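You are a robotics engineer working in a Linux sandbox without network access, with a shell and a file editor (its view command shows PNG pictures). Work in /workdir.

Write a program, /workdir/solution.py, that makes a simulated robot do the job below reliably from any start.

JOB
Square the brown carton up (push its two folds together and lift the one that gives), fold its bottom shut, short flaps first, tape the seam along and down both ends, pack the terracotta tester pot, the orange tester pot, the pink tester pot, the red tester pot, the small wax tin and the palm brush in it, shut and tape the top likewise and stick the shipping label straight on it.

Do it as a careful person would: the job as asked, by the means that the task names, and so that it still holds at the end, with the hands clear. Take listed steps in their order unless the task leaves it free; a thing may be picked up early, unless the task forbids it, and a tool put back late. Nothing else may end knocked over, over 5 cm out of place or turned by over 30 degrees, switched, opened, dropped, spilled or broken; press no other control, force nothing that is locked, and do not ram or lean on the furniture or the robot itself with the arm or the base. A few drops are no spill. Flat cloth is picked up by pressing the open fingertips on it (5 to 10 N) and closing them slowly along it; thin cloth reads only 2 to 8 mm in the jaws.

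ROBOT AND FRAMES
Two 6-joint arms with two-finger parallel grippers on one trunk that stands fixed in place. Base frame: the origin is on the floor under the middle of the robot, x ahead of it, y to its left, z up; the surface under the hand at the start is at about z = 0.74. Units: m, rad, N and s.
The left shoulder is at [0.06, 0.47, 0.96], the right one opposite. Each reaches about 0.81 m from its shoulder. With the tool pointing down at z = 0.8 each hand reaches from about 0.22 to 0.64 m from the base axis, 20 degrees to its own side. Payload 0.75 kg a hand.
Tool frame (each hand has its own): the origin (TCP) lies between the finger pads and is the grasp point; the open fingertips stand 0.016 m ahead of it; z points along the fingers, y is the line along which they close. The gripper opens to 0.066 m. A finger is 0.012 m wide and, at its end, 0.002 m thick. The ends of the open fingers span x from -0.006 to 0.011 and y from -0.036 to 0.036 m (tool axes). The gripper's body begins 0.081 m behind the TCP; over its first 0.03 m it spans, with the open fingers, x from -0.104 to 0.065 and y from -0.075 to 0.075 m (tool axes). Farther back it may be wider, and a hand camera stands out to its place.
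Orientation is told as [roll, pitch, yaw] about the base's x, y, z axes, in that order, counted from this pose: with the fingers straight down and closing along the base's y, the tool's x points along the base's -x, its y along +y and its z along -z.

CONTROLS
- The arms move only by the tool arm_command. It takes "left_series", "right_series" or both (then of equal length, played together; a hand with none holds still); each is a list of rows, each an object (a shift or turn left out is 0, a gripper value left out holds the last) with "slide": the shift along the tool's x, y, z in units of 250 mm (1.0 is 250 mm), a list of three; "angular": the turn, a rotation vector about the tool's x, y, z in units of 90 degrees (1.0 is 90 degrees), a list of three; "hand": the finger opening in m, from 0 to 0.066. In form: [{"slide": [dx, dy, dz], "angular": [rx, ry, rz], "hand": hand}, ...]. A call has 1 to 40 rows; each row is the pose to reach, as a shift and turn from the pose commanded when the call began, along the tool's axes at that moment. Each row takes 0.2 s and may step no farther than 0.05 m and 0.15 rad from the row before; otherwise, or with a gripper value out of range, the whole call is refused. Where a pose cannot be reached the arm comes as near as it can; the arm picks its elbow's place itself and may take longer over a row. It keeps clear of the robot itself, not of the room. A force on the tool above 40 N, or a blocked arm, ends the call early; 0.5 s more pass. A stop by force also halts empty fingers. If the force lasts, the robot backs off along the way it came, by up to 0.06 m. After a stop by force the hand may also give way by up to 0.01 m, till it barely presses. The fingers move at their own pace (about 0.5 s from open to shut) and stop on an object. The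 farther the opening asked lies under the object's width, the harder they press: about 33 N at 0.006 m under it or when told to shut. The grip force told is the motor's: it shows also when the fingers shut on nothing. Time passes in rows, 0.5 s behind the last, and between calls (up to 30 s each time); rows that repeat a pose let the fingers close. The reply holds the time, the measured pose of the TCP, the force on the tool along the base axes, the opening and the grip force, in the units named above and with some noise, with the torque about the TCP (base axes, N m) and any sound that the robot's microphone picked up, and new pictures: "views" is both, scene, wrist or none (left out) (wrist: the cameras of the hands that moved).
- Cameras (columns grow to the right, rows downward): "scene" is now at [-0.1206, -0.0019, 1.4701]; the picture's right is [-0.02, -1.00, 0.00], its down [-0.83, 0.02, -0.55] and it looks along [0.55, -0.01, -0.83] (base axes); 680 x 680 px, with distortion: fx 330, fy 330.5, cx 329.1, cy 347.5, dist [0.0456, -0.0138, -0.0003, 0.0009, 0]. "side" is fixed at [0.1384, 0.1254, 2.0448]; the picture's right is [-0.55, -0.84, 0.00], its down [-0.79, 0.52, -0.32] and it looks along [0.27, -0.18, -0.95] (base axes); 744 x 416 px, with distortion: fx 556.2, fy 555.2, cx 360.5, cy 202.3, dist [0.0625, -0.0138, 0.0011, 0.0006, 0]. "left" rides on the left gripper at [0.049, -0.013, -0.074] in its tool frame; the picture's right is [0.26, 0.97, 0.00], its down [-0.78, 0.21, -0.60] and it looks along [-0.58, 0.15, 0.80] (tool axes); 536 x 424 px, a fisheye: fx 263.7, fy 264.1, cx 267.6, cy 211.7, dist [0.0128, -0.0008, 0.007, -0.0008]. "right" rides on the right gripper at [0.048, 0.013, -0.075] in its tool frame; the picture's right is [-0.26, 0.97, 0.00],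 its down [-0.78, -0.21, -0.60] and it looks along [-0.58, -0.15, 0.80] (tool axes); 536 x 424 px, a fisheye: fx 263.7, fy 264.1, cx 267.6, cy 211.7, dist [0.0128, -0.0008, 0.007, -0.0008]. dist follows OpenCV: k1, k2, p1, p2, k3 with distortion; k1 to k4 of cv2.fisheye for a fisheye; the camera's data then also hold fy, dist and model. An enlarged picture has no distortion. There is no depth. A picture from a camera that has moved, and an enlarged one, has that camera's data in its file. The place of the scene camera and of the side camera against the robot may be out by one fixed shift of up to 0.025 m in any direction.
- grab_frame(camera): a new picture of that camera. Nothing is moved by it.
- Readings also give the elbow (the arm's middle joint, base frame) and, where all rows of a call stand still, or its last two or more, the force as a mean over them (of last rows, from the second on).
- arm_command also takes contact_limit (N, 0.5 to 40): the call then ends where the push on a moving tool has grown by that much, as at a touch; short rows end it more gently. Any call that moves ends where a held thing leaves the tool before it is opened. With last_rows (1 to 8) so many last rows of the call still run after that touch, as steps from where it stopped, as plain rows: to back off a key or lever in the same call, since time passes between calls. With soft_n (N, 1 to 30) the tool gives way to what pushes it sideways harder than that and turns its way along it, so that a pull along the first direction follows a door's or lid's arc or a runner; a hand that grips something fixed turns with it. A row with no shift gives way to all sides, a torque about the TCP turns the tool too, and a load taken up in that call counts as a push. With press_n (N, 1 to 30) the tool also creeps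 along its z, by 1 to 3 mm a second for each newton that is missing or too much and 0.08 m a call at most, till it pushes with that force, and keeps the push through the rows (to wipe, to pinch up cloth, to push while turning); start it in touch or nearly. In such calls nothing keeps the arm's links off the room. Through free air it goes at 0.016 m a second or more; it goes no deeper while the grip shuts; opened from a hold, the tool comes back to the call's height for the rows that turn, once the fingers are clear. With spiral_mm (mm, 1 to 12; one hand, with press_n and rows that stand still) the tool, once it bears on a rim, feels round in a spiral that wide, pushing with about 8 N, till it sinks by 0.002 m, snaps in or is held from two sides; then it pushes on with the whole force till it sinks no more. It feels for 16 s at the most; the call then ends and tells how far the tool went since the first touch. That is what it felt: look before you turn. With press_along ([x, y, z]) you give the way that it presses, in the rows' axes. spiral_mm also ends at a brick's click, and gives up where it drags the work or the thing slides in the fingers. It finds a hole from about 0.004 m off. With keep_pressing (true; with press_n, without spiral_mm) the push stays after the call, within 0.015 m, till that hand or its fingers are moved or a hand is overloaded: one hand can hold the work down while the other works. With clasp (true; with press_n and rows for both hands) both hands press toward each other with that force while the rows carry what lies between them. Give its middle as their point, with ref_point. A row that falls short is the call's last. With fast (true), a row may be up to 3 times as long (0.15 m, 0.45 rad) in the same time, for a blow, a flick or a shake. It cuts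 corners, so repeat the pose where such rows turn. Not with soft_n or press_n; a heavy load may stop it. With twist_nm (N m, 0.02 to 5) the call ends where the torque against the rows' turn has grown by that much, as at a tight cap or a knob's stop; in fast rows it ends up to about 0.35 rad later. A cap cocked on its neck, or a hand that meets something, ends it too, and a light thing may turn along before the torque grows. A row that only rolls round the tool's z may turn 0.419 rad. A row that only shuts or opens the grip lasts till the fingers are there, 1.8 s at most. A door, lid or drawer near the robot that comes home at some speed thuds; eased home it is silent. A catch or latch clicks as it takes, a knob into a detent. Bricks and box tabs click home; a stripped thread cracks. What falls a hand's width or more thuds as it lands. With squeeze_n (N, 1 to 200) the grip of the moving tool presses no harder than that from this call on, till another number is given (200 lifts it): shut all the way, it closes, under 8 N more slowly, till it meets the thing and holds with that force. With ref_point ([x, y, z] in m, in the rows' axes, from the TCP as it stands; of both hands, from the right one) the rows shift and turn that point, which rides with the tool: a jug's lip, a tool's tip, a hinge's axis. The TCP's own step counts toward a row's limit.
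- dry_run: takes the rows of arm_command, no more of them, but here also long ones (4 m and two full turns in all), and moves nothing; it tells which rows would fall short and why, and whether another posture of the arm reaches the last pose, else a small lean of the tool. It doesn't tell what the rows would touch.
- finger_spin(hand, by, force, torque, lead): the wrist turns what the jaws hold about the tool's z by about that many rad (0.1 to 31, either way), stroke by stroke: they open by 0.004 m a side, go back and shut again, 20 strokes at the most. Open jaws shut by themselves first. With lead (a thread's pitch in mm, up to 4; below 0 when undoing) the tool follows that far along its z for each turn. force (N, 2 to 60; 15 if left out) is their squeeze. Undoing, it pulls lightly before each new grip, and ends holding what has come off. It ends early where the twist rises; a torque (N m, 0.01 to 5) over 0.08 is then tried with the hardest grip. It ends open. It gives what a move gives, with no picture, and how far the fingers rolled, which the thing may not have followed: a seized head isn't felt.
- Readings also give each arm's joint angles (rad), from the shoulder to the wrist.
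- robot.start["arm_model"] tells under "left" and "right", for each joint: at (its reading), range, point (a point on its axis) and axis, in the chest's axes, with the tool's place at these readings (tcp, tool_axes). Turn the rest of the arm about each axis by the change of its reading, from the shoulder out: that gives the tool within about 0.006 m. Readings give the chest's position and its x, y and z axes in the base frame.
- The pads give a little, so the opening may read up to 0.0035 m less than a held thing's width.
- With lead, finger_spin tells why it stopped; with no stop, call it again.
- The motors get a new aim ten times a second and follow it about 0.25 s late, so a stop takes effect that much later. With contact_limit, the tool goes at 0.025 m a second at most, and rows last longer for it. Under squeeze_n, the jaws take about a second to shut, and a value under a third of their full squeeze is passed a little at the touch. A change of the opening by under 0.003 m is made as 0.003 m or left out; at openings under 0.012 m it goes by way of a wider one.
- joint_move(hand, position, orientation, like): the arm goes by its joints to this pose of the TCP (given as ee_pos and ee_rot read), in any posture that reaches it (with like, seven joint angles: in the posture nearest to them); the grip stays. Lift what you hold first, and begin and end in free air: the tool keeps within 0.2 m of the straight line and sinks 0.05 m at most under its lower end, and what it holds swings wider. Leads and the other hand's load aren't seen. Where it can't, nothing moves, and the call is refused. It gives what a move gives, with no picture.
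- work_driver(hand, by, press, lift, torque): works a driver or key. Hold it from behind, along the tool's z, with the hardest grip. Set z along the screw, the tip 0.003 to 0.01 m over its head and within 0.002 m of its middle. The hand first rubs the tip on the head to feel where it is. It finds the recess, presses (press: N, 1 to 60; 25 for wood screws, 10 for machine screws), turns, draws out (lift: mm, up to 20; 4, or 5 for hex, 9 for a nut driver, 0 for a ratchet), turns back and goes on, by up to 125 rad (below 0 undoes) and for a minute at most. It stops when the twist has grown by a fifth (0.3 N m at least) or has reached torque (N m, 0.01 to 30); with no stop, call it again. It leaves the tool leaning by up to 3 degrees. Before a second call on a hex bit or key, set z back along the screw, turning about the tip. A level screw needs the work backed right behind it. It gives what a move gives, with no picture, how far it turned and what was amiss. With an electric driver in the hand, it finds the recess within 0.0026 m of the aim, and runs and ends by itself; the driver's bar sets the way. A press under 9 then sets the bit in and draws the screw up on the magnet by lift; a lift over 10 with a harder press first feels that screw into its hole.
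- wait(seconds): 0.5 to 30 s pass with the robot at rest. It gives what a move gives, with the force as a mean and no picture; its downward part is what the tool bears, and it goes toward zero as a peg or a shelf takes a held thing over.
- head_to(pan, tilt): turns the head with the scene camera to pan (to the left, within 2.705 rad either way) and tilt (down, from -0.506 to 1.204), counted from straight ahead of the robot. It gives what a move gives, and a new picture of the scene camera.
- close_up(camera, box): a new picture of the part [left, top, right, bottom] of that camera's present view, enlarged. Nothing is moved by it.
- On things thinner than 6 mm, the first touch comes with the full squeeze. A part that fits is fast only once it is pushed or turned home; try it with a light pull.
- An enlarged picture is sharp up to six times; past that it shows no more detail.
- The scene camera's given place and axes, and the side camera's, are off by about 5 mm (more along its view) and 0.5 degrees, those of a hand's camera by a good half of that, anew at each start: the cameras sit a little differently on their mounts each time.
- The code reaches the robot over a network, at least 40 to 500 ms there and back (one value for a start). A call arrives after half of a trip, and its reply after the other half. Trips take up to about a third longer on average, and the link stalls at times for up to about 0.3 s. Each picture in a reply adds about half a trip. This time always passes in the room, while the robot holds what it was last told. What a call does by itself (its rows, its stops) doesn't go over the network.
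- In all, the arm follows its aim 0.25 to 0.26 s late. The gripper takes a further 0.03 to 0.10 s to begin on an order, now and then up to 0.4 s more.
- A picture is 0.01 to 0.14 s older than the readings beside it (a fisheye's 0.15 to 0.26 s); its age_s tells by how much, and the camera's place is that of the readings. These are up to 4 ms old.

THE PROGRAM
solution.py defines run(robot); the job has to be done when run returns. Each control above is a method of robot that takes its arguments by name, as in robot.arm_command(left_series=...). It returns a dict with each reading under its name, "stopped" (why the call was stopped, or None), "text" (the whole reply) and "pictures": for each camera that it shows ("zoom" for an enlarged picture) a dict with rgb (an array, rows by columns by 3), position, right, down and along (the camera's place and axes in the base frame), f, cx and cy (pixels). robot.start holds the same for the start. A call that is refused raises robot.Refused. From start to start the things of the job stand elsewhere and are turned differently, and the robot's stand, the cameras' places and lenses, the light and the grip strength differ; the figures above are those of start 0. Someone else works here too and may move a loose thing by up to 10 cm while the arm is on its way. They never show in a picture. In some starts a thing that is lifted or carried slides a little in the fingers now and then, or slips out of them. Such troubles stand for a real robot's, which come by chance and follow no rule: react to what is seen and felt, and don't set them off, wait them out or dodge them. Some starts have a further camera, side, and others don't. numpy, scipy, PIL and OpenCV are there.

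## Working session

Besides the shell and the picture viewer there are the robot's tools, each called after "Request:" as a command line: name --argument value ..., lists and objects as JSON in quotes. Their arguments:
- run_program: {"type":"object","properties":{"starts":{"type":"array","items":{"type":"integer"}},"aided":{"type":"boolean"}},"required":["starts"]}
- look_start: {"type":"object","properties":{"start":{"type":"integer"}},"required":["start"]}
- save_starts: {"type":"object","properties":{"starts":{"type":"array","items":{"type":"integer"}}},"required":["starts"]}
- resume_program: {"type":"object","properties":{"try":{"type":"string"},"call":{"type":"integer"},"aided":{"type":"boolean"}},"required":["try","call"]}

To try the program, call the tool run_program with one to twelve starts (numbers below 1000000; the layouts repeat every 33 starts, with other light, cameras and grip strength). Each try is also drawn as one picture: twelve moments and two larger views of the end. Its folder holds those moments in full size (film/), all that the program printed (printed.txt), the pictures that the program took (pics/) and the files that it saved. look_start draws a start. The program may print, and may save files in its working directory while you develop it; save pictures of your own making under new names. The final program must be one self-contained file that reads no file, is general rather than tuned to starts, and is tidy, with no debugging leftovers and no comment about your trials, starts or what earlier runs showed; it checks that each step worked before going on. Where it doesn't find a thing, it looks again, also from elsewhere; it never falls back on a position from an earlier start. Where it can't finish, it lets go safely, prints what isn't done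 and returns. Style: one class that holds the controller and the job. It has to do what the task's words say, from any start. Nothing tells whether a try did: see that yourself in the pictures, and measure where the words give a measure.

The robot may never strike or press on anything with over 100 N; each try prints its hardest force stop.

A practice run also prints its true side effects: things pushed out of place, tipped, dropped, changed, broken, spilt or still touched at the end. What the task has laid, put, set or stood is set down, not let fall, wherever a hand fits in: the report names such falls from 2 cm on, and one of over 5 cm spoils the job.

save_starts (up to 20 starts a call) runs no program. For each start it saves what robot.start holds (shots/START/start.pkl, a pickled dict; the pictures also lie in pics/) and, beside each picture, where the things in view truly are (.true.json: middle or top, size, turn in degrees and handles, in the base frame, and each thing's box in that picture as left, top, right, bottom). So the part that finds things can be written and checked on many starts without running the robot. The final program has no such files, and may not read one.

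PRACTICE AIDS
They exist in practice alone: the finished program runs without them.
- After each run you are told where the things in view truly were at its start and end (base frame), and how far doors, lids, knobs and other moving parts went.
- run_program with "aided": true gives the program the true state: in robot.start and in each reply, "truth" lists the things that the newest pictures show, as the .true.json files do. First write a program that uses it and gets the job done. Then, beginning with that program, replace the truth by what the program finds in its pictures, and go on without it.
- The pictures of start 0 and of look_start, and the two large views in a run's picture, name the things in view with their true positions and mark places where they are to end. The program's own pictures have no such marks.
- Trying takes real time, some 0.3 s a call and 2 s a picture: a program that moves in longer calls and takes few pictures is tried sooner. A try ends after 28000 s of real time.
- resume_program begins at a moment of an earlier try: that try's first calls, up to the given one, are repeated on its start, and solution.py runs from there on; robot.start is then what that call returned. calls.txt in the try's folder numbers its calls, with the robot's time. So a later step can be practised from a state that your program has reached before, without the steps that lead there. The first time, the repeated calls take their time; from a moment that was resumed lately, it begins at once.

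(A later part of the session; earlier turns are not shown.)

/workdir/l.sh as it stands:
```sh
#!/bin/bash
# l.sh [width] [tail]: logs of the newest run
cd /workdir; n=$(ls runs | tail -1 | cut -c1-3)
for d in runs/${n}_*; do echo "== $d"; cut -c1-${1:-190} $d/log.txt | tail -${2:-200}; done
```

Request:
resume_program --try "041_start22" --call 81 --aided true

```text
start 22: the program ran to its end; ended at 291 s after 14 calls; force stops 0; side effects: kit carton left bottom is still touched; picture: runs/042_start22/film.png
truly, at the start (base frame, m): brown carton middle [0.48, -0.005, 0.742], turned -90.0 degrees; terracotta tester pot middle [0.656, 0.117, 0.766], turned 44.0 degrees; brown carton inside top [0.435, -0.005, 0.823], turned -90.0 degrees; orange tester pot middle [0.316, 0.181, 0.766], turned 121.0 degrees; pink tester pot middle [0.449, 0.139, 0.766], turned -119.0 degrees; red tester pot middle [0.467, 0.268, 0.766], turned -69.0 degrees; small wax tin middle [0.548, 0.328, 0.754], turned -126.0 degrees; palm brush middle [0.35, 0.31, 0.771], turned 65.0 degrees; shipping label middle [0.64, 0.225, 0.815], turned -90.0 degrees; brown carton left bottom flap middle [0.393, 0.025, 0.748], turned to 0.0 degrees (shut 90.0, open 0.0); brown carton front bottom flap middle [0.389, -0.005, 0.742], turned to 0.0 degrees (shut 90.0, open 0.0); brown carton left wall middle [0.48, 0.025, 0.748], turned to 2.0 degrees (shut 90.0, open 0.0); brown carton back bottom flap middle [0.389, -0.165, 0.751], turned to 0.0 degrees (shut 90.0, open 0.0); brown carton back wall middle [0.48, -0.165, 0.751], turned to 178.0 degrees (shut 90.0, open 0.0); brown carton left top flap middle [0.567, 0.025, 0.748], turned to 0.0 degrees (shut 90.0, open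 0.0); brown carton front top flap middle [0.571, -0.005, 0.742], turned to 0.0 degrees (shut 90.0, open 0.0)
truly, at the end (base frame, m): brown carton middle [0.31, -0.195, 0.871], turned -69.0 degrees; terracotta tester pot middle [0.656, 0.117, 0.766], turned 44.0 degrees; brown carton inside top [0.386, -0.166, 0.916], turned -69.0 degrees; orange tester pot middle [0.316, 0.181, 0.766], turned 121.0 degrees; pink tester pot middle [0.449, 0.139, 0.766], turned -119.0 degrees; red tester pot middle [0.467, 0.268, 0.766], turned -69.0 degrees; small wax tin middle [0.548, 0.328, 0.754], turned -126.0 degrees; palm brush middle [0.35, 0.31, 0.771], turned 65.0 degrees; shipping label middle [0.64, 0.225, 0.815], turned -90.0 degrees; brown carton left bottom flap middle [0.361, -0.102, 0.913], turned to 97.9 degrees (shut 90.0, open 0.0); brown carton left wall middle [0.348, -0.064, 0.871], turned to 87.6 degrees (shut 90.0, open 0.0); brown carton right bottom flap middle [0.414, -0.235, 0.918], turned to 90.5 degrees (shut 90.0, open 0.0); brown carton back bottom flap middle [0.465, -0.143, 0.963], turned to 0.6 degrees (shut 90.0, open 0.0); brown carton front bottom flap middle [0.31, -0.195, 0.963], turned to 0.0 degrees (shut 90.0, open 0.0); brown carton back wall middle [0.465, -0.143, 0.871], turned to 92.4 degrees (shut 90.0, open 0.0); brown carton left top flap middle [0.348, -0.064, 0.784], turned to 0.0 degrees (shut 90.0, open 0.0)
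truly, parts that move: brown carton left bottom flap turns from 90 (shut) to 0 (open) degrees: 0 at the start, 0 to 97.9 on the way, 97.9 at the end; brown carton front bottom flap turns from 90 (shut) to 0 (open) degrees: 0 at the start, 0 to 0 on the way, 0 at the end; brown carton left wall turns from 90 (shut) to 0 (open) degrees: 2 at the start, 2 to 89.7 on the way, 87.6 at the end; brown carton back bottom flap turns from 90 (shut) to 0 (open) degrees: 0 at the start, 0 to 0.6 on the way, 0.6 at the end; brown carton back wall turns from 90 (shut) to 0 (open) degrees: 178 at the start, 90.3 to 178 on the way, 92.4 at the end; brown carton left top flap turns from 90 (shut) to 0 (open) degrees: 0 at the start, 0 to 0 on the way, 0 at the end; brown carton front top flap turns from 90 (shut) to 0 (open) degrees: 0 at the start, 0 to 0 on the way, 0 at the end; brown carton right bottom flap turns from 90 (shut) to 0 (open) degrees: 0 at the start, 0 to 139.9 on the way, 90.5 at the end
```

```bash
cd /workdir && ./l.sh 170 && python3 tools/m.py last -k zoom -c 4 -s 270
```

```text
== runs/042_start22
#82 t=233 r tip=[ 0.401 -0.209  0.901] d=[-1 -1 -2] dR=[ 0 -1  0] F=[1 4 6] o=0.0 g=26
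  @83 brown carton [0.304, -0.182, 0.871] y-71.0 t90 | Bb=0 Bw=92 Fb=0 Lb=96 Lw=88 Rb=109 Rw=88
#84 t=234 r tip=[ 0.408 -0.222  0.889] d=[ 4 -8 -3] dR=[-1 -1  0] F=[-1  3  6] o=0.0 g=26
  @85 brown carton [0.308, -0.191, 0.871] y-70.0 t90 | Bb=0 Bw=92 Fb=0 Lb=97 Lw=88 Rb=123 Rw=88
#86 t=236 r tip=[ 0.412 -0.232  0.881] d=[  6 -11  -4] dR=[-1 -1  0] F=[0 3 5] o=0.0 g=25
  @87 brown carton [0.31, -0.194, 0.871] y-69.0 t90 | Bb=0 Bw=92 Fb=0 Lb=97 Lw=88 Rb=134 Rw=88
#88 t=237 r tip=[ 0.417 -0.235  0.879] d=[ 8 -7  1] dR=[-1 -2  1] F=[1 8 9] o=0.0 g=26
  @89 brown carton [0.311, -0.194, 0.871] y-69.0 t90 | Bw=92 Fb=0 Lb=97 Lw=88 Rb=139 Rt=-0 Rw=88
  @91 brown carton [0.31, -0.195, 0.871] y-69.0 t90 | Bw=92 Fb=0 Lb=97 Lw=88 Rb=140 Rt=-0 Rw=88
#92 t=270 r tip=[ 0.399 -0.206  0.981] d=[-2 -2 -1] dR=[1 0 0] F=[ 0 -2 -4] o=0.0 g=26
  @93 brown carton [0.31, -0.195, 0.871] y-69.0 t90 | Bb=1 Bw=92 Fb=0 Lb=97 Lw=88 Rb=92 Rw=88
  @95 brown carton [0.31, -0.195, 0.871] y-69.0 t90 | Bb=1 Bw=92 Fb=0 Lb=98 Lt=0 Lw=88 Rb=90
runs/042_start22 8
```

```bash
cd /workdir && cat src/10_geom.py && cat src/30_ctrl.py
```

```text
"""Makes up a flat carton, tapes it, packs it and labels it with two arms."""
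import itertools

import cv2
import numpy as np
from scipy.optimize import least_squares
from scipy.spatial.transform import Rotation

X, Y, Z = np.eye(3)
HANDS = ("left", "right")
TOOL_DOWN = np.diag([-1.0, 1.0, -1.0])

# The arm: shoulder places, link lengths, joint ranges and joint stiffness (N m / rad).
SHOULDER = {"left": np.array([0.06, 0.47, 0.96]), "right": np.array([0.06, -0.47, 0.96])}
UPPER_ARM = np.array([0.0595, 0.0, 0.3])
FOREARM, WRIST_TO_TCP = 0.3, 0.1998
JOINT_RANGE = np.array([[-3.054, 3.054], [-1.815, 1.221], [0.2, 3.106],
                        [-3.054, 3.054], [-1.832, 2.199], [-3.054, 3.054]])
JOINT_STIFFNESS = np.array([60.0, 265.0, 227.0, 10.4, 37.0, 10.4])
TIP = np.array([0.0045, 0.0, 0.016])
OPEN = 0.066
JOINT_SIGN = {"left": np.array([-1, 1, 1, -1, 1, -1]), "right": np.ones(6)}
FINGER_END = np.array([[0.0149, 0.043, -0.009], [0.009, 0.035, 0.016], [0.009, 0.0328, 0.016],
                       [-0.0002, 0.0328, 0.016], [-0.0051, 0.033, -0.009]])
HAND_CAMERA = np.array([0.049, 0.0, -0.074])
PARKED = {"left": (np.array([0.3, 0.42, 1.0]), TOOL_DOWN), "right": (np.array([0.28, -0.52, 1.0]), TOOL_DOWN)}
HEAD_PAN, HEAD_TILT = -0.2, 0.9

# The table and the carton.
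TABLE = 0.74
LENGTH, WIDTH, HEIGHT, FLAP, CARD, SLOT = 0.22, 0.16, 0.102, 0.08, 0.0034, 0.0074
FLAT_TOP, SHORT_HINGE, LONG_HINGE = 0.0122, 0.1117, 0.0817
CLASP_LEAN = 40
TURNING_PLACE = np.array([0.38, -0.02, 0.97])


def vec(*values):
    return np.array(values, float)


def unit(v):
    return np.asarray(v, float) / np.linalg.norm(v)


def sin(degrees):
    return np.sin(np.radians(degrees))


def cos(degrees):
    return np.cos(np.radians(degrees))


def turn(axis, degrees):
    return Rotation.from_rotvec(unit(axis) * np.radians(degrees)).as_matrix()


def rotvec(R):
    return Rotation.from_matrix(R).as_rotvec()


def heading(degrees):
    return vec(np.cos(np.radians(degrees)), np.sin(np.radians(degrees)), 0.0)


def bearing(v):
    return np.degrees(np.arctan2(v[1], v[0]))


def wrap(degrees, period=360.0):
    return (degrees + period / 2) % period - period / 2


def frame(z, y):
    """Tool axes with the fingers along z that close as nearly as possible along y."""
    z = unit(z)
    y = unit(np.asarray(y, float) - z * (z @ y))
    return np.stack([np.cross(y, z), y, z], axis=1)


def slant(toward, degrees):
    """The direction that leans from straight down toward a level direction."""
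    return np.sin(np.radians(degrees)) * unit(toward) - np.cos(np.radians(degrees)) * Z


def leaning(toward, tilt, roll=0.0):
    """Tool axes that lean by tilt toward a bearing; unrolled, the hand's camera is on the lower side."""
    return frame(slant(heading(toward), tilt), heading(toward + 90)) @ turn(Z, roll)


def tipped(point, R, opening=None, push=None):
    """A waypoint that puts the middle between the fingertips at a point."""
    return point - R @ TIP, R, opening, push


def about_y(a):
    return np.array([[np.cos(a), 0, np.sin(a)], [0, 1, 0], [-np.sin(a), 0, np.cos(a)]])


def about_z(a):
    return np.array([[np.cos(a), -np.sin(a), 0], [np.sin(a), np.cos(a), 0], [0, 0, 1]])


def arm_chain(hand, q):
    """Pose of the TCP, and a point on and the direction of each joint's axis."""
    upper = about_z(q[0]) @ about_y(q[1])
    fore = upper @ about_y(q[2])
    rolled = fore @ about_z(q[3])
    R = rolled @ about_y(q[4]) @ about_z(q[5])
    elbow = SHOULDER[hand] + upper @ UPPER_ARM
    wrist = elbow + FOREARM * fore[:, 2]
    points = np.array([SHOULDER[hand], SHOULDER[hand], elbow, wrist, wrist, wrist])
    axes = np.array([Z, upper[:, 1], upper[:, 1], fore[:, 2], rolled[:, 1], R[:, 2]])
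    return wrist + WRIST_TO_TCP * R[:, 2], R, points, axes


def postures(hand, p, R):
    """The joint angles (elbow up, wrist bent either way) for a pose of the TCP; none beyond the reach."""
    w = p - WRIST_TO_TCP * R[:, 2] - SHOULDER[hand]
    upper, lean = np.linalg.norm(UPPER_ARM), np.arctan2(UPPER_ARM[0], UPPER_ARM[2])
    cosine = (w @ w - upper ** 2 - FOREARM ** 2) / (2 * upper * FOREARM)
    if abs(cosine) > 1:
        return []
    bend = np.arccos(cosine)
    waist = np.arctan2(w[1], w[0])
    rise = np.arctan2(np.hypot(w[0], w[1]), w[2]) - np.arctan2(FOREARM * np.sin(bend), upper + FOREARM * cosine)
    M = (about_z(waist) @ about_y(rise + bend)).T @ R
    return [vec(waist, rise - lean, bend + lean, np.arctan2(way * M[1, 2], way * M[0, 2]),
                way * np.arccos(np.clip(M[2, 2], -1, 1)), np.arctan2(way * M[2, 1], -way * M[2, 0])) for way in (1, -1)]


def arm_joints(hand, p, R, near):
    """The joint angles for a pose that follow on from others without a jump; None beyond the reach."""
    found = [near + wrap(q - near, 2 * np.pi) for q in postures(hand, p, R)]
    return min(found, key=lambda q: np.abs(q - near).sum(), default=None)


def joint_margin(q):
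    """How far (rad) the joints stay from their ends; negative beyond them."""
    if q is None:
        return -1.0
    return min(np.min(q - JOINT_RANGE[:, 0]), np.min(JOINT_RANGE[:, 1] - q), q[2] - 0.45)


def path_margin(hand, q, path):
    """The least margin of the joints, and of the wrist from being straight, along waypoints."""
    least = 1.0
    for (p0, R0, *_), (p1, R1, *_) in zip(path[:1] + path, path):
        twist = rotvec(R0.T @ R1)
        count = int(max(np.linalg.norm(p1 - p0) / 0.04, np.linalg.norm(twist) / 0.2)) + 1
        for t in np.linspace(0, 1, count + 1)[1:]:
            q = arm_joints(hand, p0 + t * (p1 - p0), R0 @ Rotation.from_rotvec(t * twist).as_matrix(), q)
            if q is None:
                return -1.0
            least = min(least, joint_margin(q), 0.05 + abs(q[4]) / 2)
    return least


def joint_lag(hand, q, way, force, torque):
    """How far the soft joints rest from their command: sag, a load on the tool, and friction against their way."""
    p, R, points, axes = arm_chain(hand, q)

    def lever(point, pull=-Z):
        return np.einsum("ij,ij->i", np.cross(point - points, pull), axes)

    tool, wrist, elbow = lever(p), lever(points[3]), lever(points[2])
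    g1, g2 = tool[1] + (wrist[1] + elbow[1]) / 2, tool[2] + wrist[2] / 2
    sag = vec(0, 22 * g1 + 0.7, 21 * g2, 85 * tool[3], 15 * tool[4] + 0.7, 0) / 1000
    friction = vec(5, 10.7 * abs(g1) + 3.1, 7 * abs(g2) + 4.7, 2.3, 3.3, 4.7) / 1000
    extra = (lever(p + R @ TIP, force) + axes @ torque) / JOINT_STIFFNESS
    return sag + extra - way * friction

class CartonJob:
    """The controller of the two arms and the steps of the job."""

    def __init__(self, robot):
        self.robot = robot
        self.now = robot.start
        self.offsets = {hand: np.zeros(6) for hand in HANDS}
        self.mounts = {camera: np.zeros(6) for camera in HANDS + ("scene",)}
        self.aim = {hand: self.pose(hand) for hand in HANDS}
        self.sent = dict(self.aim)
        self.q = {hand: self.joints(hand) for hand in HANDS}
        self.way = {hand: np.zeros(6) for hand in HANDS}
        self.push = {hand: np.zeros(3) for hand in HANDS}
        self.trim = {hand: np.zeros(3) for hand in HANDS}

    # ------------------------------------------------------------------ moving

    def call(self, name, **arguments):
        reply = getattr(self.robot, name)(**arguments)
        if "left_ee_pos" in reply:
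            self.now = reply
        return reply

    def take_hold(self):
        """Commands each hand to where it is, so that the commanded pose is known."""
        for hand in HANDS:
            self.start_afresh(hand)
            self.call("joint_move", hand=hand, position=list(self.now[hand + "_ee_pos"]),
                      orientation=list(self.now[hand + "_ee_rot"]))

    def start_afresh(self, hand):
        self.aim[hand], self.sent[hand] = self.pose(hand), self.read_pose(hand)
        self.q[hand] = self.joints(hand) + self.offsets[hand]
        self.way[hand], self.push[hand], self.trim[hand] = np.zeros(6), np.zeros(3), np.zeros(3)

    def joints(self, hand):
        return np.delete(self.now[hand + "_joint angles"], 2) * JOINT_SIGN[hand]

    def read_pose(self, hand):
        angles = self.now[hand + "_ee_rot"]
        return vec(*self.now[hand + "_ee_pos"]), Rotation.from_euler("xyz", angles).as_matrix() @ TOOL_DOWN

    def pose(self, hand):
        """Where the TCP truly is."""
        (p, R), (twist, shift) = self.read_pose(hand), misplacement(hand, self.joints(hand), self.offsets[hand])
        return twist @ p + shift, twist @ R

    def opening(self, hand):
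        return self.now[hand + "_opening"]

    def held_back(self, hand, point=TIP):
        """How far a point of the tool rests from where it was sent."""
        (p, R), (aim_p, aim_R) = self.pose(hand), self.aim[hand]
        return p + R @ point - aim_p - aim_R @ point

    def rows_for(self, paths, speed, spin):
        """Cuts the hands' waypoints (place, axes, opening, push; None keeps) into rows that are played together."""
        rows = {hand: [] for hand in paths}
        at = {hand: (*self.aim[hand], None, self.push[hand]) for hand in paths}
        for points in zip(*paths.values()):
            legs, count = {}, 1
            for hand, point in zip(paths, points):
                p, R, opening, push = (*point, None, None)[:4]
                p = at[hand][0] if p is None else np.asarray(p, float)
                R = at[hand][1] if R is None else R
                push = at[hand][3] if push is None else push + np.zeros(3)
                legs[hand] = (p - at[hand][0], rotvec(at[hand][1].T @ R), opening, push - at[hand][3])
                count = max(count, np.linalg.norm(legs[hand][0]) / min(0.2 * speed, 0.034),
                            np.linalg.norm(legs[hand][1]) / min(0.2 * spin, 0.105), np.linalg.norm(legs[hand][3]) / 2)
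            count = int(np.ceil(count - 1e-6))
            for hand, (shift, twist, opening, more) in legs.items():
                p, R, _, push = at[hand]
                rows[hand] += [(p + t * shift, R @ Rotation.from_rotvec(t * twist).as_matrix(), opening, push + t * more)
                               for t in np.linspace(0, 1, count + 1)[1:]]
                at[hand] = rows[hand][-1]
        return rows

    def led_rows(self, hand, rows):
        """The poses to command so that the lagging joints arrive at the rows."""
        q, way, led = self.q[hand], self.way[hand], []
        for p, R, _, push in rows:
            nxt = arm_joints(hand, p, R, q)
            if joint_margin(nxt) < min(0.01, joint_margin(q)):
                raise RuntimeError(f"the {hand} hand can't reach {np.round(p, 3)} (joints {nxt})")
            way, q = np.clip(way + (nxt - q) / 0.002, -1, 1), nxt
            ask = q - self.offsets[hand] - joint_lag(hand, q, way, -push, np.zeros(3))
            p, R = arm_chain(hand, ask)[:2]
            led.append((p + self.trim[hand], R, way, q))
        return led

    def play(self, rows, **options):
        """Sends the rows; False where the robot stopped short."""
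        led = {hand: self.led_rows(hand, rows[hand]) for hand in rows}
        total, first = len(next(iter(rows.values()))), 0
        while first < total:
            last = min(total, first + 40)
            for hand in rows:
                turned = [np.linalg.norm(rotvec(self.sent[hand][1].T @ R)) for _, R, *_ in led[hand][first:last]]
                last = min([last] + [first + k for k, angle in enumerate(turned) if angle > 2.8])
            series = {}
            for hand in rows:
                p0, R0 = self.sent[hand]
                series[hand + "_series"] = [
                    {"slide": (R0.T @ (p - p0) / 0.25).tolist(), "angular": (rotvec(R0.T @ R) / (np.pi / 2)).tolist(),
                     **({} if row[2] is None else {"hand": float(row[2])})}
                    for (p, R, *_), row in zip(led[hand][first:last], rows[hand][first:last])]
            reply = self.call("arm_command", **series, **options)
            if reply["stopped"] or "out of reach" in reply["text"]:
                for hand in rows:
                    self.start_afresh(hand)
                return False
            for hand in rows:
                self.aim[hand], self.push[hand] = rows[hand][last - 1][:2], rows[hand][last - 1][3]
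                self.sent[hand], (self.way[hand], self.q[hand]) = led[hand][last - 1][:2], led[hand][last - 1][2:]
            first = last
        return True

    def follow(self, paths, speed=0.15, spin=0.5, rest=0, **options):
        rows = self.rows_for(paths, speed, spin)
        return self.play({hand: series + series[-1:] * rest for hand, series in rows.items()}, **options)

    def make_up(self, *hands, most=0.02, axes=(1, 1, 1)):
        """Commands hands farther by as much as a load holds them back, until they let go of it."""
        for hand in hands:
            self.trim[hand] = np.clip(self.trim[hand] - np.clip(self.held_back(hand), -0.01, 0.01) * axes, -most, most)
        return self.follow({hand: [(None, None)] for hand in hands}, rest=1)

    def ease(self, *hands):
        for hand in hands:
            self.trim[hand] = np.zeros(3)

    def move(self, hand, p=None, R=None, opening=None, push=None, **options):
        return self.follow({hand: [(p, R, opening, push)]}, **options)

    def shift(self, hand, by, **options):
        return self.move(hand, self.aim[hand][0] + by, **options)

    def grip(self, hand, opening, **options):
        return self.move(hand, opening=opening, rest=2, **options)

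    def posture_for(self, hand, path):
        """The joint angles at a path's first waypoint from which the arm follows it best, and how well."""
        rated = [(min(path_margin(hand, q, path), 0.3) - 0.01 * np.abs(q - self.q[hand]).sum(), q)
                 for q in postures(hand, *path[0][:2])]
        return max(rated, key=lambda entry: entry[0], default=(-1.0, None))

    def best_of(self, hand, paths):
        return max(paths, key=lambda path: self.posture_for(hand, path)[0])

    def swing(self, paths, opening=None, speed=0.2):
        """Takes hands through free air to the first waypoints of their paths, evenly in their joints."""
        ends = {hand: self.posture_for(hand, path)[1] for hand, path in paths.items()}
        if any(joint_margin(q) < 0.01 for q in ends.values()):
            raise RuntimeError("a pose is out of reach")
        count = max(1, int(np.ceil(max(np.abs(q - self.q[hand]).max() for hand, q in ends.items()) / 0.08)))
        steps = {hand: [] for hand in paths}
        for hand, end in ends.items():
            for t in np.linspace(0, 1, count + 1)[1:]:
                q = self.q[hand] + t * (end - self.q[hand])
                p, R = arm_chain(hand, q)[:2]
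                sunk = self.aim[hand][0][2] + t * (paths[hand][0][0][2] - self.aim[hand][0][2]) - p[2]
                for raised in postures(hand, p + max(sunk, 0) * Z, R)[:1]:
                    q[:3] = raised[:3] if joint_margin(np.r_[raised[:3], q[3:]]) > 0.01 else q[:3]
                steps[hand].append((*arm_chain(hand, q)[:2], opening))
        done = self.follow(steps, speed=speed, spin=0.6)
        for hand, end in ends.items():
            if done and np.abs(self.joints(hand) + self.offsets[hand] - end).max() > 0.5:
                self.untwist(hand, end)
        return done

    def untwist(self, hand, q):
        """Has the arm take the posture that was meant."""
        p, R = self.sent[hand]
        self.call("joint_move", hand=hand, position=p.tolist(), like=np.insert(q * JOINT_SIGN[hand], 2, 0).tolist(),
                  orientation=Rotation.from_matrix(R @ TOOL_DOWN).as_euler("xyz").tolist())
        self.q[hand] = q

    def approach(self, paths, opening=None, **options):
        """Swings to the paths' first waypoints and follows the others."""
        return self.swing(paths, opening) and self.follow({hand: path[1:] for hand, path in paths.items()}, **options)
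```

```bash
cd /workdir && cat src/50_square.py src/55_flaps.py && cat exp/e30.py && cat exp/dev.py && cat b.sh l.sh
```

```text
    # ------------------------------------------------------------------ squaring the carton up

    def tip_of(self, hand):
        p, R = self.pose(hand)
        return p + R @ TIP

    def open_carton(self, poke):
        """Pushes the folds together, lifts the raised one, and bends the walls past square so that they stay."""
        along = about_z(self.flat[2])[:, 0]
        fold, shove, gap = vec(*self.flat[:2], TABLE) - (LENGTH + WIDTH) / 2 * along, 0.11, 0.03

        def left(d, z, tilt=20, push=None):
            return tipped(fold + d * along + z * Z, leaning(bearing(along), tilt), 0.04, push)

        def right(d, z, tilt=25, push=None, opening=gap):
            R = leaning(bearing(-along), tilt, 90)
            return tipped(fold + d * along + z * Z + R[:, 1] * np.sign(R[2, 1]) * gap / 2, R, opening, push)

        def corner(angle, inward, down=0.0, slid=0.0, **more):
            return right(slid + LENGTH - inward + WIDTH * cos(angle), WIDTH * sin(angle) + level - 0.0056 - down, **more)

        self.swing({"left": [left(-0.012, 0.1), left(-0.01, 0), left(shove, 0, 50)],
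                    "right": [right(0.392, 0.1), right(0.38, 0), right(0.33, 0.16), right(0.22, 0.12)]}, gap)
        self.follow({"left": [left(-0.012, 0.02), left(-0.01, 0.003)], "right": [right(0.39, 0.02), right(0.388, 0.004)]}, speed=0.08)
        self.follow({"left": [left(-0.01, 0.001, push=-3 * Z)], "right": [right(0.388, 0.001, push=-3 * Z)]}, speed=0.03)
        floor = self.tip_of("left")[2] - TABLE
        level = self.tip_of("right")[2] - TABLE - abs(self.pose("right")[1][2, 1]) * gap / 2 + poke
        self.follow({"left": [left(-0.01, floor, push=0), left(-0.004, floor)],
                     "right": [right(0.388, level, push=0), right(0.381, level)]}, speed=0.03)
        self.follow({"left": [left(0.004, floor)], "right": [corner(2, 0.042)]}, speed=0.04)
        self.follow({"right": [corner(9, 0.042), corner(16, 0.03), corner(24, 0.018), corner(35, 0.008), corner(45, 0.006),
                               corner(55, 0.006, 0.002)]}, speed=0.04)
        self.follow({"left": [left(slid - 0.002, floor + 0.009, tilt) for slid, tilt in
                              ((0, 22), (0.03, 30), (0.06, 38), (0.09, 46), (shove, 50))],
                     "right": [corner(angle, 0.004, down, slid) for angle, down, slid in
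                               ((56, 0.002, 0), (66, 0.004, 0.03), (76, 0.006, 0.06), (86, 0.006, 0.09), (95, 0.006, shove))]}, speed=0.05)
        self.follow({"right": [corner(100, 0.004, 0.006, shove, push=-6 * Z)]})
        self.follow({"left": [left(shove - 0.04, 0.02, 50), left(shove - 0.16, 0.2, 20)]})
        self.follow({"right": [corner(angle, -0.003, 0.006, shove, push=-push * Z)
                               for angle, push in ((110, 5), (120, 3), (127, 2), (133, 2))]}, speed=0.05)
        self.call("wait", seconds=30)
        self.follow({"right": [corner(angle, -0.003, 0.002, shove, push=0) for angle in (125, 115, 105)]
                     + [corner(98, -0.008, -0.01, shove, opening=0.05), corner(92, -0.02, -0.06, shove, opening=0.05)]}, speed=0.05)

    # ------------------------------------------------------------------ turning the carton

    def tip_over(self, centre, along, to_centre, to_along, offset):
        """Takes the carton by its end walls and turns it a quarter, its near side upward."""
        def grip(side, roll, at, axis, angle, gap, push=0.0):
            up = turn(axis, angle + 45) @ Z
            R = frame(-side * axis * cos(CLASP_LEAN) - up * sin(CLASP_LEAN), roll * np.cross(axis, up))
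            spot = at + turn(axis, angle) @ (offset[0] * np.cross(Z, axis) + offset[1] * Z)
            return tipped(spot + side * axis * (LENGTH / 2 + CARD + 0.003 + gap), R, 0.05, -side * axis * push)

        stages = [(0.15, [(centre + 0.1 * Z, along, 0, 0.04), (centre, along, 0, 0.03)]),
                  (0.04, [(centre, along, 0, 0), (centre, along, 0, 0, 5)]),
                  (0.1, [(centre + 0.07 * Z, along, 0, 0, 5), *((TURNING_PLACE, -Y, angle, 0, 5) for angle in range(0, -91, -15)),
                         (to_centre + 0.06 * Z, to_along, -90, 0, 5)]),
                  (0.04, [(to_centre, to_along, -90, 0, 5), (to_centre, to_along, -90, 0), (to_centre, to_along, -90, 0.03)]),
                  (0.15, [(to_centre + 0.1 * Z, to_along, -90, 0.05)])]
        steps = [step for _, stage in stages for step in stage]
        paths = {hand: self.best_of(hand, [[grip(side, roll, *step) for step in steps] for roll in (1, -1)])
                 for hand, side in zip(HANDS, (-1, 1))}
        self.swing(paths, 0.05)
        for speed, stage in stages:
            self.follow({hand: [path.pop(0) for _ in stage] for hand, path in paths.items()}, speed=speed)

    def stand_up(self, centre, along, to_centre, to_along):
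        """Pinches the upper wall of the lying carton from its near end and stands it with that end up."""
        def hold(roll, at, axis, angle, out=0.0, opening=None, lean=0.0):
            R = turn(axis, angle)
            inward, top = R @ np.cross(Z, axis), R @ Z
            spot = at + top * (WIDTH + CARD) / 2 - inward * (HEIGHT / 2 - 0.01 + out) + axis * out * np.tan(np.radians(lean))
            return tipped(spot, frame(inward * cos(lean) - axis * sin(lean), roll * top), opening)

        def midway(t):
            at = centre + t * (to_centre - centre)
            return vec(at[0], at[1], TABLE + 0.17), unit(along + t * (to_along - along)), -90 * t

        stages = [(0.15, [(centre + 0.1 * Z, along, 0, 0.115), (centre, along, 0, 0.105, 0.04)]),
                  (0.08, [(centre, along, 0)]),
                  (0.1, [*(midway(t) for t in np.linspace(0, 1, 7)), (to_centre + 0.015 * Z, to_along, -90)]),
                  (0.03, [(to_centre, to_along, -90)]),
                  (0.1, [(to_centre, to_along, -90, 0.05, 0.03, 15), (to_centre, to_along, -90, 0.11, 0.03, 28)])]
        path = self.best_of("right", [[hold(roll, *step) for _, stage in stages for step in stage] for roll in (1, -1)])
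        self.swing({"right": path}, 0.04)
        for number, (speed, stage) in enumerate(stages):
            self.follow({"right": [path.pop(0) for _ in stage]}, speed=speed)
            if number in (1, 3):
                self.grip("right", 0.0 if number == 1 else 0.03)

    # ------------------------------------------------------------------ folding the flaps

    def on_box(self, along, across, up):
        """A point from the middle of the box's rim: toward its right end, toward its far side and upward."""
        return self.rim + along * self.axis + across * np.cross(Z, self.axis) + up * Z

    def fold_short_flaps(self):
        """Both hands fold a flap each; the right hand's open fingers end holding both down."""
        yaw = bearing(self.axis)

        def spot(side, angle, radius):
            return self.on_box(side * (SHORT_HINGE - radius * sin(angle) + 0.003 * cos(angle)), 0,
                               radius * cos(angle) + 0.003 * sin(angle) - 0.004)

        def left(angle, up=0.0):
            point = spot(-1, angle, 0.07 - max(angle, 0) / 6000) + up * Z
            return tipped(point, leaning(yaw, 75 - max(angle, 0) * 0.15), 0.05, 2.5 * (angle > 0) * slant(self.axis, 90 - angle))

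        def right(angle, up=0.0):
            point = spot(1, angle, 0.068 + angle / 10000) - 0.034 * self.axis + up * Z
            return tipped(point, leaning(yaw + 90, 0), OPEN, 2.5 * (angle > 0) * slant(-self.axis, 90 - angle))

        self.approach({"left": [left(-20, 0.05), left(-8)], "right": [right(-8, 0.04), right(-8)]})
        self.follow({"left": [left(angle) for angle in (0, 15, 30, 45, 60, 78, 96)],
                     "right": [right(angle) for angle in (0, 15, 30, 45, 60, 68, 75)]}, speed=0.05)
        self.make_up("left", "right")
        self.follow({"right": [tipped(self.on_box(0, 0, -0.008), leaning(yaw + 90, 0), OPEN, -3 * Z)]}, speed=0.04)
        self.make_up("right")
        self.ease("left")
        self.follow({"left": [left(0, -0.03), left(-20, 0.03)], "right": [(None, None, None, -6 * Z)] * 2})

    def fold_long_flaps(self):
        """The left hand folds the near flap, the right hand the far one; the left hand ends holding both down."""
        yaw, across = bearing(self.axis), np.cross(Z, self.axis)

        def spot(side, angle, radius, at):
            return self.on_box(at, side * (LONG_HINGE - radius * sin(angle) + 0.004 * cos(angle)),
                               radius * cos(angle) + 0.003 * sin(angle))

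        def left(angle, up=0.0, radius=0.065):
            return tipped(spot(-1, angle, radius, -0.06) + up * Z, leaning(yaw + 42, 55), 0.0, 3 * (angle > 0) * slant(across, 90 - angle))

        def right(angle, up=0.0):
            point = spot(1, angle, 0.062, 0.04) - 0.025 * across + up * Z
            return tipped(point, leaning(yaw, 0), 0.05, 3 * (angle > 0) * slant(-across, 90 - angle))

        self.follow({"left": [tipped(self.on_box(-0.15, -0.11, 0.08), leaning(yaw + 45, 55), 0.0), left(-25), left(-8)]})
        self.follow({"left": [left(angle) for angle in (0, 15, 30)]}, speed=0.05)
        self.follow({"left": [left(angle) for angle in (45,)]}, speed=0.05)
        self.ease("right")
        self.follow({"right": [tipped(self.on_box(0.01, 0.02, 0.1), leaning(yaw + 90, 0), push=0)]})
        self.follow({"left": [left(60, radius=0.06), left(75, radius=0.05), left(90, radius=0.04)]}, speed=0.05)
        self.approach({"right": [right(-8, 0.045), right(-8)]})
        self.follow({"right": [right(angle) for angle in (0, 15, 30, 45)]}, speed=0.05)
        self.follow({"right": [right(angle) for angle in (60, 75, 90)]}, speed=0.05)
        self.move("right", push=-8 * Z)
        hold = leaning(yaw, 33)
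        self.follow({"left": [tipped(self.on_box(-0.07, -0.04, 0.03), leaning(yaw + 45, 50), push=0), tipped(self.on_box(-0.08, 0, 0.03), hold, 0.04),
                              tipped(self.on_box(-0.08, 0, 0.004), hold, 0.04, -8 * Z)]}, speed=0.08)
        self.follow({"right": [tipped(self.on_box(0.06, 0, 0.08), leaning(yaw, 0), push=0)]})
def script(b):
    b.watch=(vec(.38,-.15,.92),.4); self=b
    b.rim=vec(.380,-.148,.922); yaw=-70
    def R(a,r,o=0):
        P=self.on_box(SHORT_HINGE-r*sin(a)+.003*cos(a),0,r*cos(a)+.003*sin(a)-.004)
        return tipped(P-o/2*b.axis,leaning(yaw+90,0),o,.22/r*slant(-b.axis,90-a))
    b.follow({'right':[R(80,.065,.03),R(90,.055,0),R(110,.05)]},speed=.05)
    b.follow({'right':[R(125,.048)]},speed=.05)
    b.follow({'right':[R(138,.048)]},speed=.05)
    b.follow({'right':[R(150,.048)]},speed=.05)
    b.call('wait',seconds=30); b.zoom(*b.watch)
    b.follow({'right':[R(120,.05),R(90,.05),tipped(b.on_box(.06,0,.06),leaning(yaw+90,0),push=0)]},speed=.08)
    b.call('wait',seconds=20); b.zoom(*b.watch)

import json, pickle, time
DRY=False
np.set_printoptions(precision=3,suppress=True,linewidth=170)
def log(*a):
    with open('log.txt','a') as f: f.write(' '.join(str(x) for x in a)+'\n')
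class Dev(CartonJob):
    SKIP=('robot','now','T','watch')
    watch=None
    def follow(s,*a,**k):
        r=super().follow(*a,**k)
        if s.watch: s.zoom(*s.watch)
        return r
    quiet=False
    def __init__(s,robot):
        s.n=0; s.T={}
        super().__init__(robot)
        if RESUME:
            d=pickle.loads(RESUME); s.__dict__.update(d); s.quiet=False
            if 'q' not in d: s.q={h:postures(h,*s.aim[h])[0] for h in HANDS}
    def dump(s):
        d={k:v for k,v in s.__dict__.items() if k not in s.SKIP}
        def strip(v):
            if isinstance(v,dict): return {k:(strip(x) if k!='rgb' else np.zeros(x.shape[:2]+(0,),np.uint8)) for k,x in v.items() if k!='smooth'}
            return v
        with open('state.pk','ab') as f: pickle.dump((s.n,pickle.dumps(strip(d))),f)
    def call(s,name,**a):
        s.dump()
        r=super().call(name,**a); s.n+=1
        if r.get('truth') is not None and r.get('pictures'): s.T={t['name'].replace('brown carton ',''):t for t in r['truth']}
        return r
    def play(s,rows,**o):
        ok=super().play(rows,**o); L=s.now
        if ok:
            with open('joints.pk','ab') as f:
                for h in HANDS: pickle.dump((h,h in rows,arm_joints(h,*s.sent[h],s.q[h]),s.joints(h),s.way[h],L[h+'_force'],L[h+'_moment'],s.push[h]),f)
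        if not s.quiet or not ok:
          for h in rows:
            p,R=s.pose(h)
            log(f"#{s.n} t={L['time_s']:.0f} {h[0]} tip={p+R@TIP} d={np.round(s.held_back(h)*1000).astype(int)} dR={np.round(np.degrees(rotvec(R@s.aim[h][1].T))).astype(int)} F={np.round(L[h+'_force']).astype(int)} o={L[h+'_opening']*1000:.1f} g={L[h+'_grasp_force']:.0f}")
        extra=[l[:110] for l in L['text'].split('\n') if not l.startswith(('time_s','left_','right_','chest','head pan','left joints','right joints','stops so'))]
        if extra: log('   ',extra)
        return ok
    def untwist(s,h,q):
        log('UNTWIST',h,q,s.joints(h)); super().untwist(h,q)
    def zoom(s,P,size):
        v=s.look_close(np.array(P,float),size); s.truth(); return v
    def truth(s):
        T=getattr(s,'T',{})
        log(f'  @{s.n}',' | '.join(f"{n} {t.get('centre',t.get('top'))} y{t.get('yaw')} t{t.get('tilt')}" for n,t in T.items() if n in('brown carton','red tape gun')),'|',
            ' '.join(f"{n[0].upper()}{n.split()[1][0]}={t['now']:.0f}" for n,t in sorted(T.items()) if 'now' in t and n.split()[0] in('left','right','front','back')))
def tip(P,R,o=None,side=0,push=None): return (np.array(P,float)-R@(TIP+Y*side*(o or 0)/2),R,o,push)
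def run(robot):
    b=Dev(robot)
    try: script(b)
    except Exception:
        import traceback; log('\n'.join(l for l in traceback.format_exc().split('\n') if 'solution.py' in l or l[:1].isalpha())[-600:])
    b.dump()
def camdown(h,t): return leaning(h,t)
def camup(h,t): return camdown(h,t)@turn(Z,180)
def flatframe(b):
    e=about_z(b.flat[2])[:,0]; n=np.cross(e,Z); L=vec(*b.flat[:2],0.74)-0.19*e
    return L,e,n,(lambda d,w,z:L+d*e+w*n+z*Z)
def trueflat(b):
    if DRY: return
    if 'brown carton' in b.T: t=b.T['brown carton']; c=vec(*t['centre'][:2],.74)
    else: t=b.T['inside']; c=vec(*t['top'][:2],.74)+0.045*heading(t['yaw']+90)
    yaw=t['yaw']
    ax=[v['axis'] for k,v in b.T.items() if k.endswith('wall')]
    if ax: yaw=yaw+wrap(bearing(ax[0])+90-yaw,180)
    b.flat=vec(*(c+.08*heading(yaw))[:2],np.radians(yaw))
def angle(b):
    for k,s in (('left wall',1),('right wall',1),('back wall',-1)):
        if k in b.T: return b.T[k]['now'] if s>0 else 180-b.T[k]['now']
def tz(b,h): return b.pose(h)[0]+b.pose(h)[1]@TIP
def truebox(b,lying,default):
    "centre and long axis of the squared tube from the truth"
    if DRY: return default
    T=b.T; fl=[k for k in T if k.startswith(('back','front')) and k.endswith('flap')]
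    e=unit(vec(*T[fl[0]]['axis'][:2],0)); e=e if e[1]<0 else -e; m=np.cross(Z,e)
    if lying:
        t=T.get('back wall'); t=t if t and t['centre'][2]>.85 else T['brown carton']
        a=angle(b); c=vec(*t['centre'][:2],.74+.0834)
        if t is T.get('back wall'): c=c-e*.08*cos(a)
        return c,e
    P=[vec(*T[k]['pivot']) for k in fl]; S=[T[k] for k in T if k.startswith(('left','right')) and k.endswith('flap')]
    top=lambda t:t['pivot'][2]>.80 and t['pivot'][2]>max(x['pivot'][2] for x in S)-.03
    return None
def dumpT(b):
    for k,t in b.T.items():
        if 'wall' in k or 'flap' in k or k in('brown carton','inside'): log('    ',k,t.get('centre',t.get('top')),t.get('pivot',''),t.get('axis',''),t.get('now',''))
#!/bin/bash
# b.sh expfile [run[_startN] call]
cd /workdir
python3 - "$@" <<'P'
import sys,pickle,glob
a=sys.argv[1:]; R=None
if len(a)>1:
    r=a[1].split('_'); d=glob.glob(f'runs/{int(r[0]):03d}_'+('start'+r[1] if len(r)>1 else '*'))[0]; n=int(a[2])
    with open(d+'/state.pk','rb') as f:
        while True:
            try: k,s=pickle.load(f)
            except EOFError: break
            if k==n: R=s
    assert R; print(d,n)
src=''.join(open(f).read() for f in sorted(glob.glob('src/[0-8]*.py')))
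open('solution.py','w').write(src+f'\nRESUME={R!r}\n'+open('exp/dev.py').read()+open('exp/'+a[0]+'.py').read())
P
[ -n "$2" ] && python3 tools/dry.py
#!/bin/bash
# l.sh [width] [tail]: logs of the newest run
cd /workdir; n=$(ls runs | tail -1 | cut -c1-3)
for d in runs/${n}_*; do echo "== $d"; cut -c1-${1:-190} $d/log.txt | tail -${2:-200}; done
```

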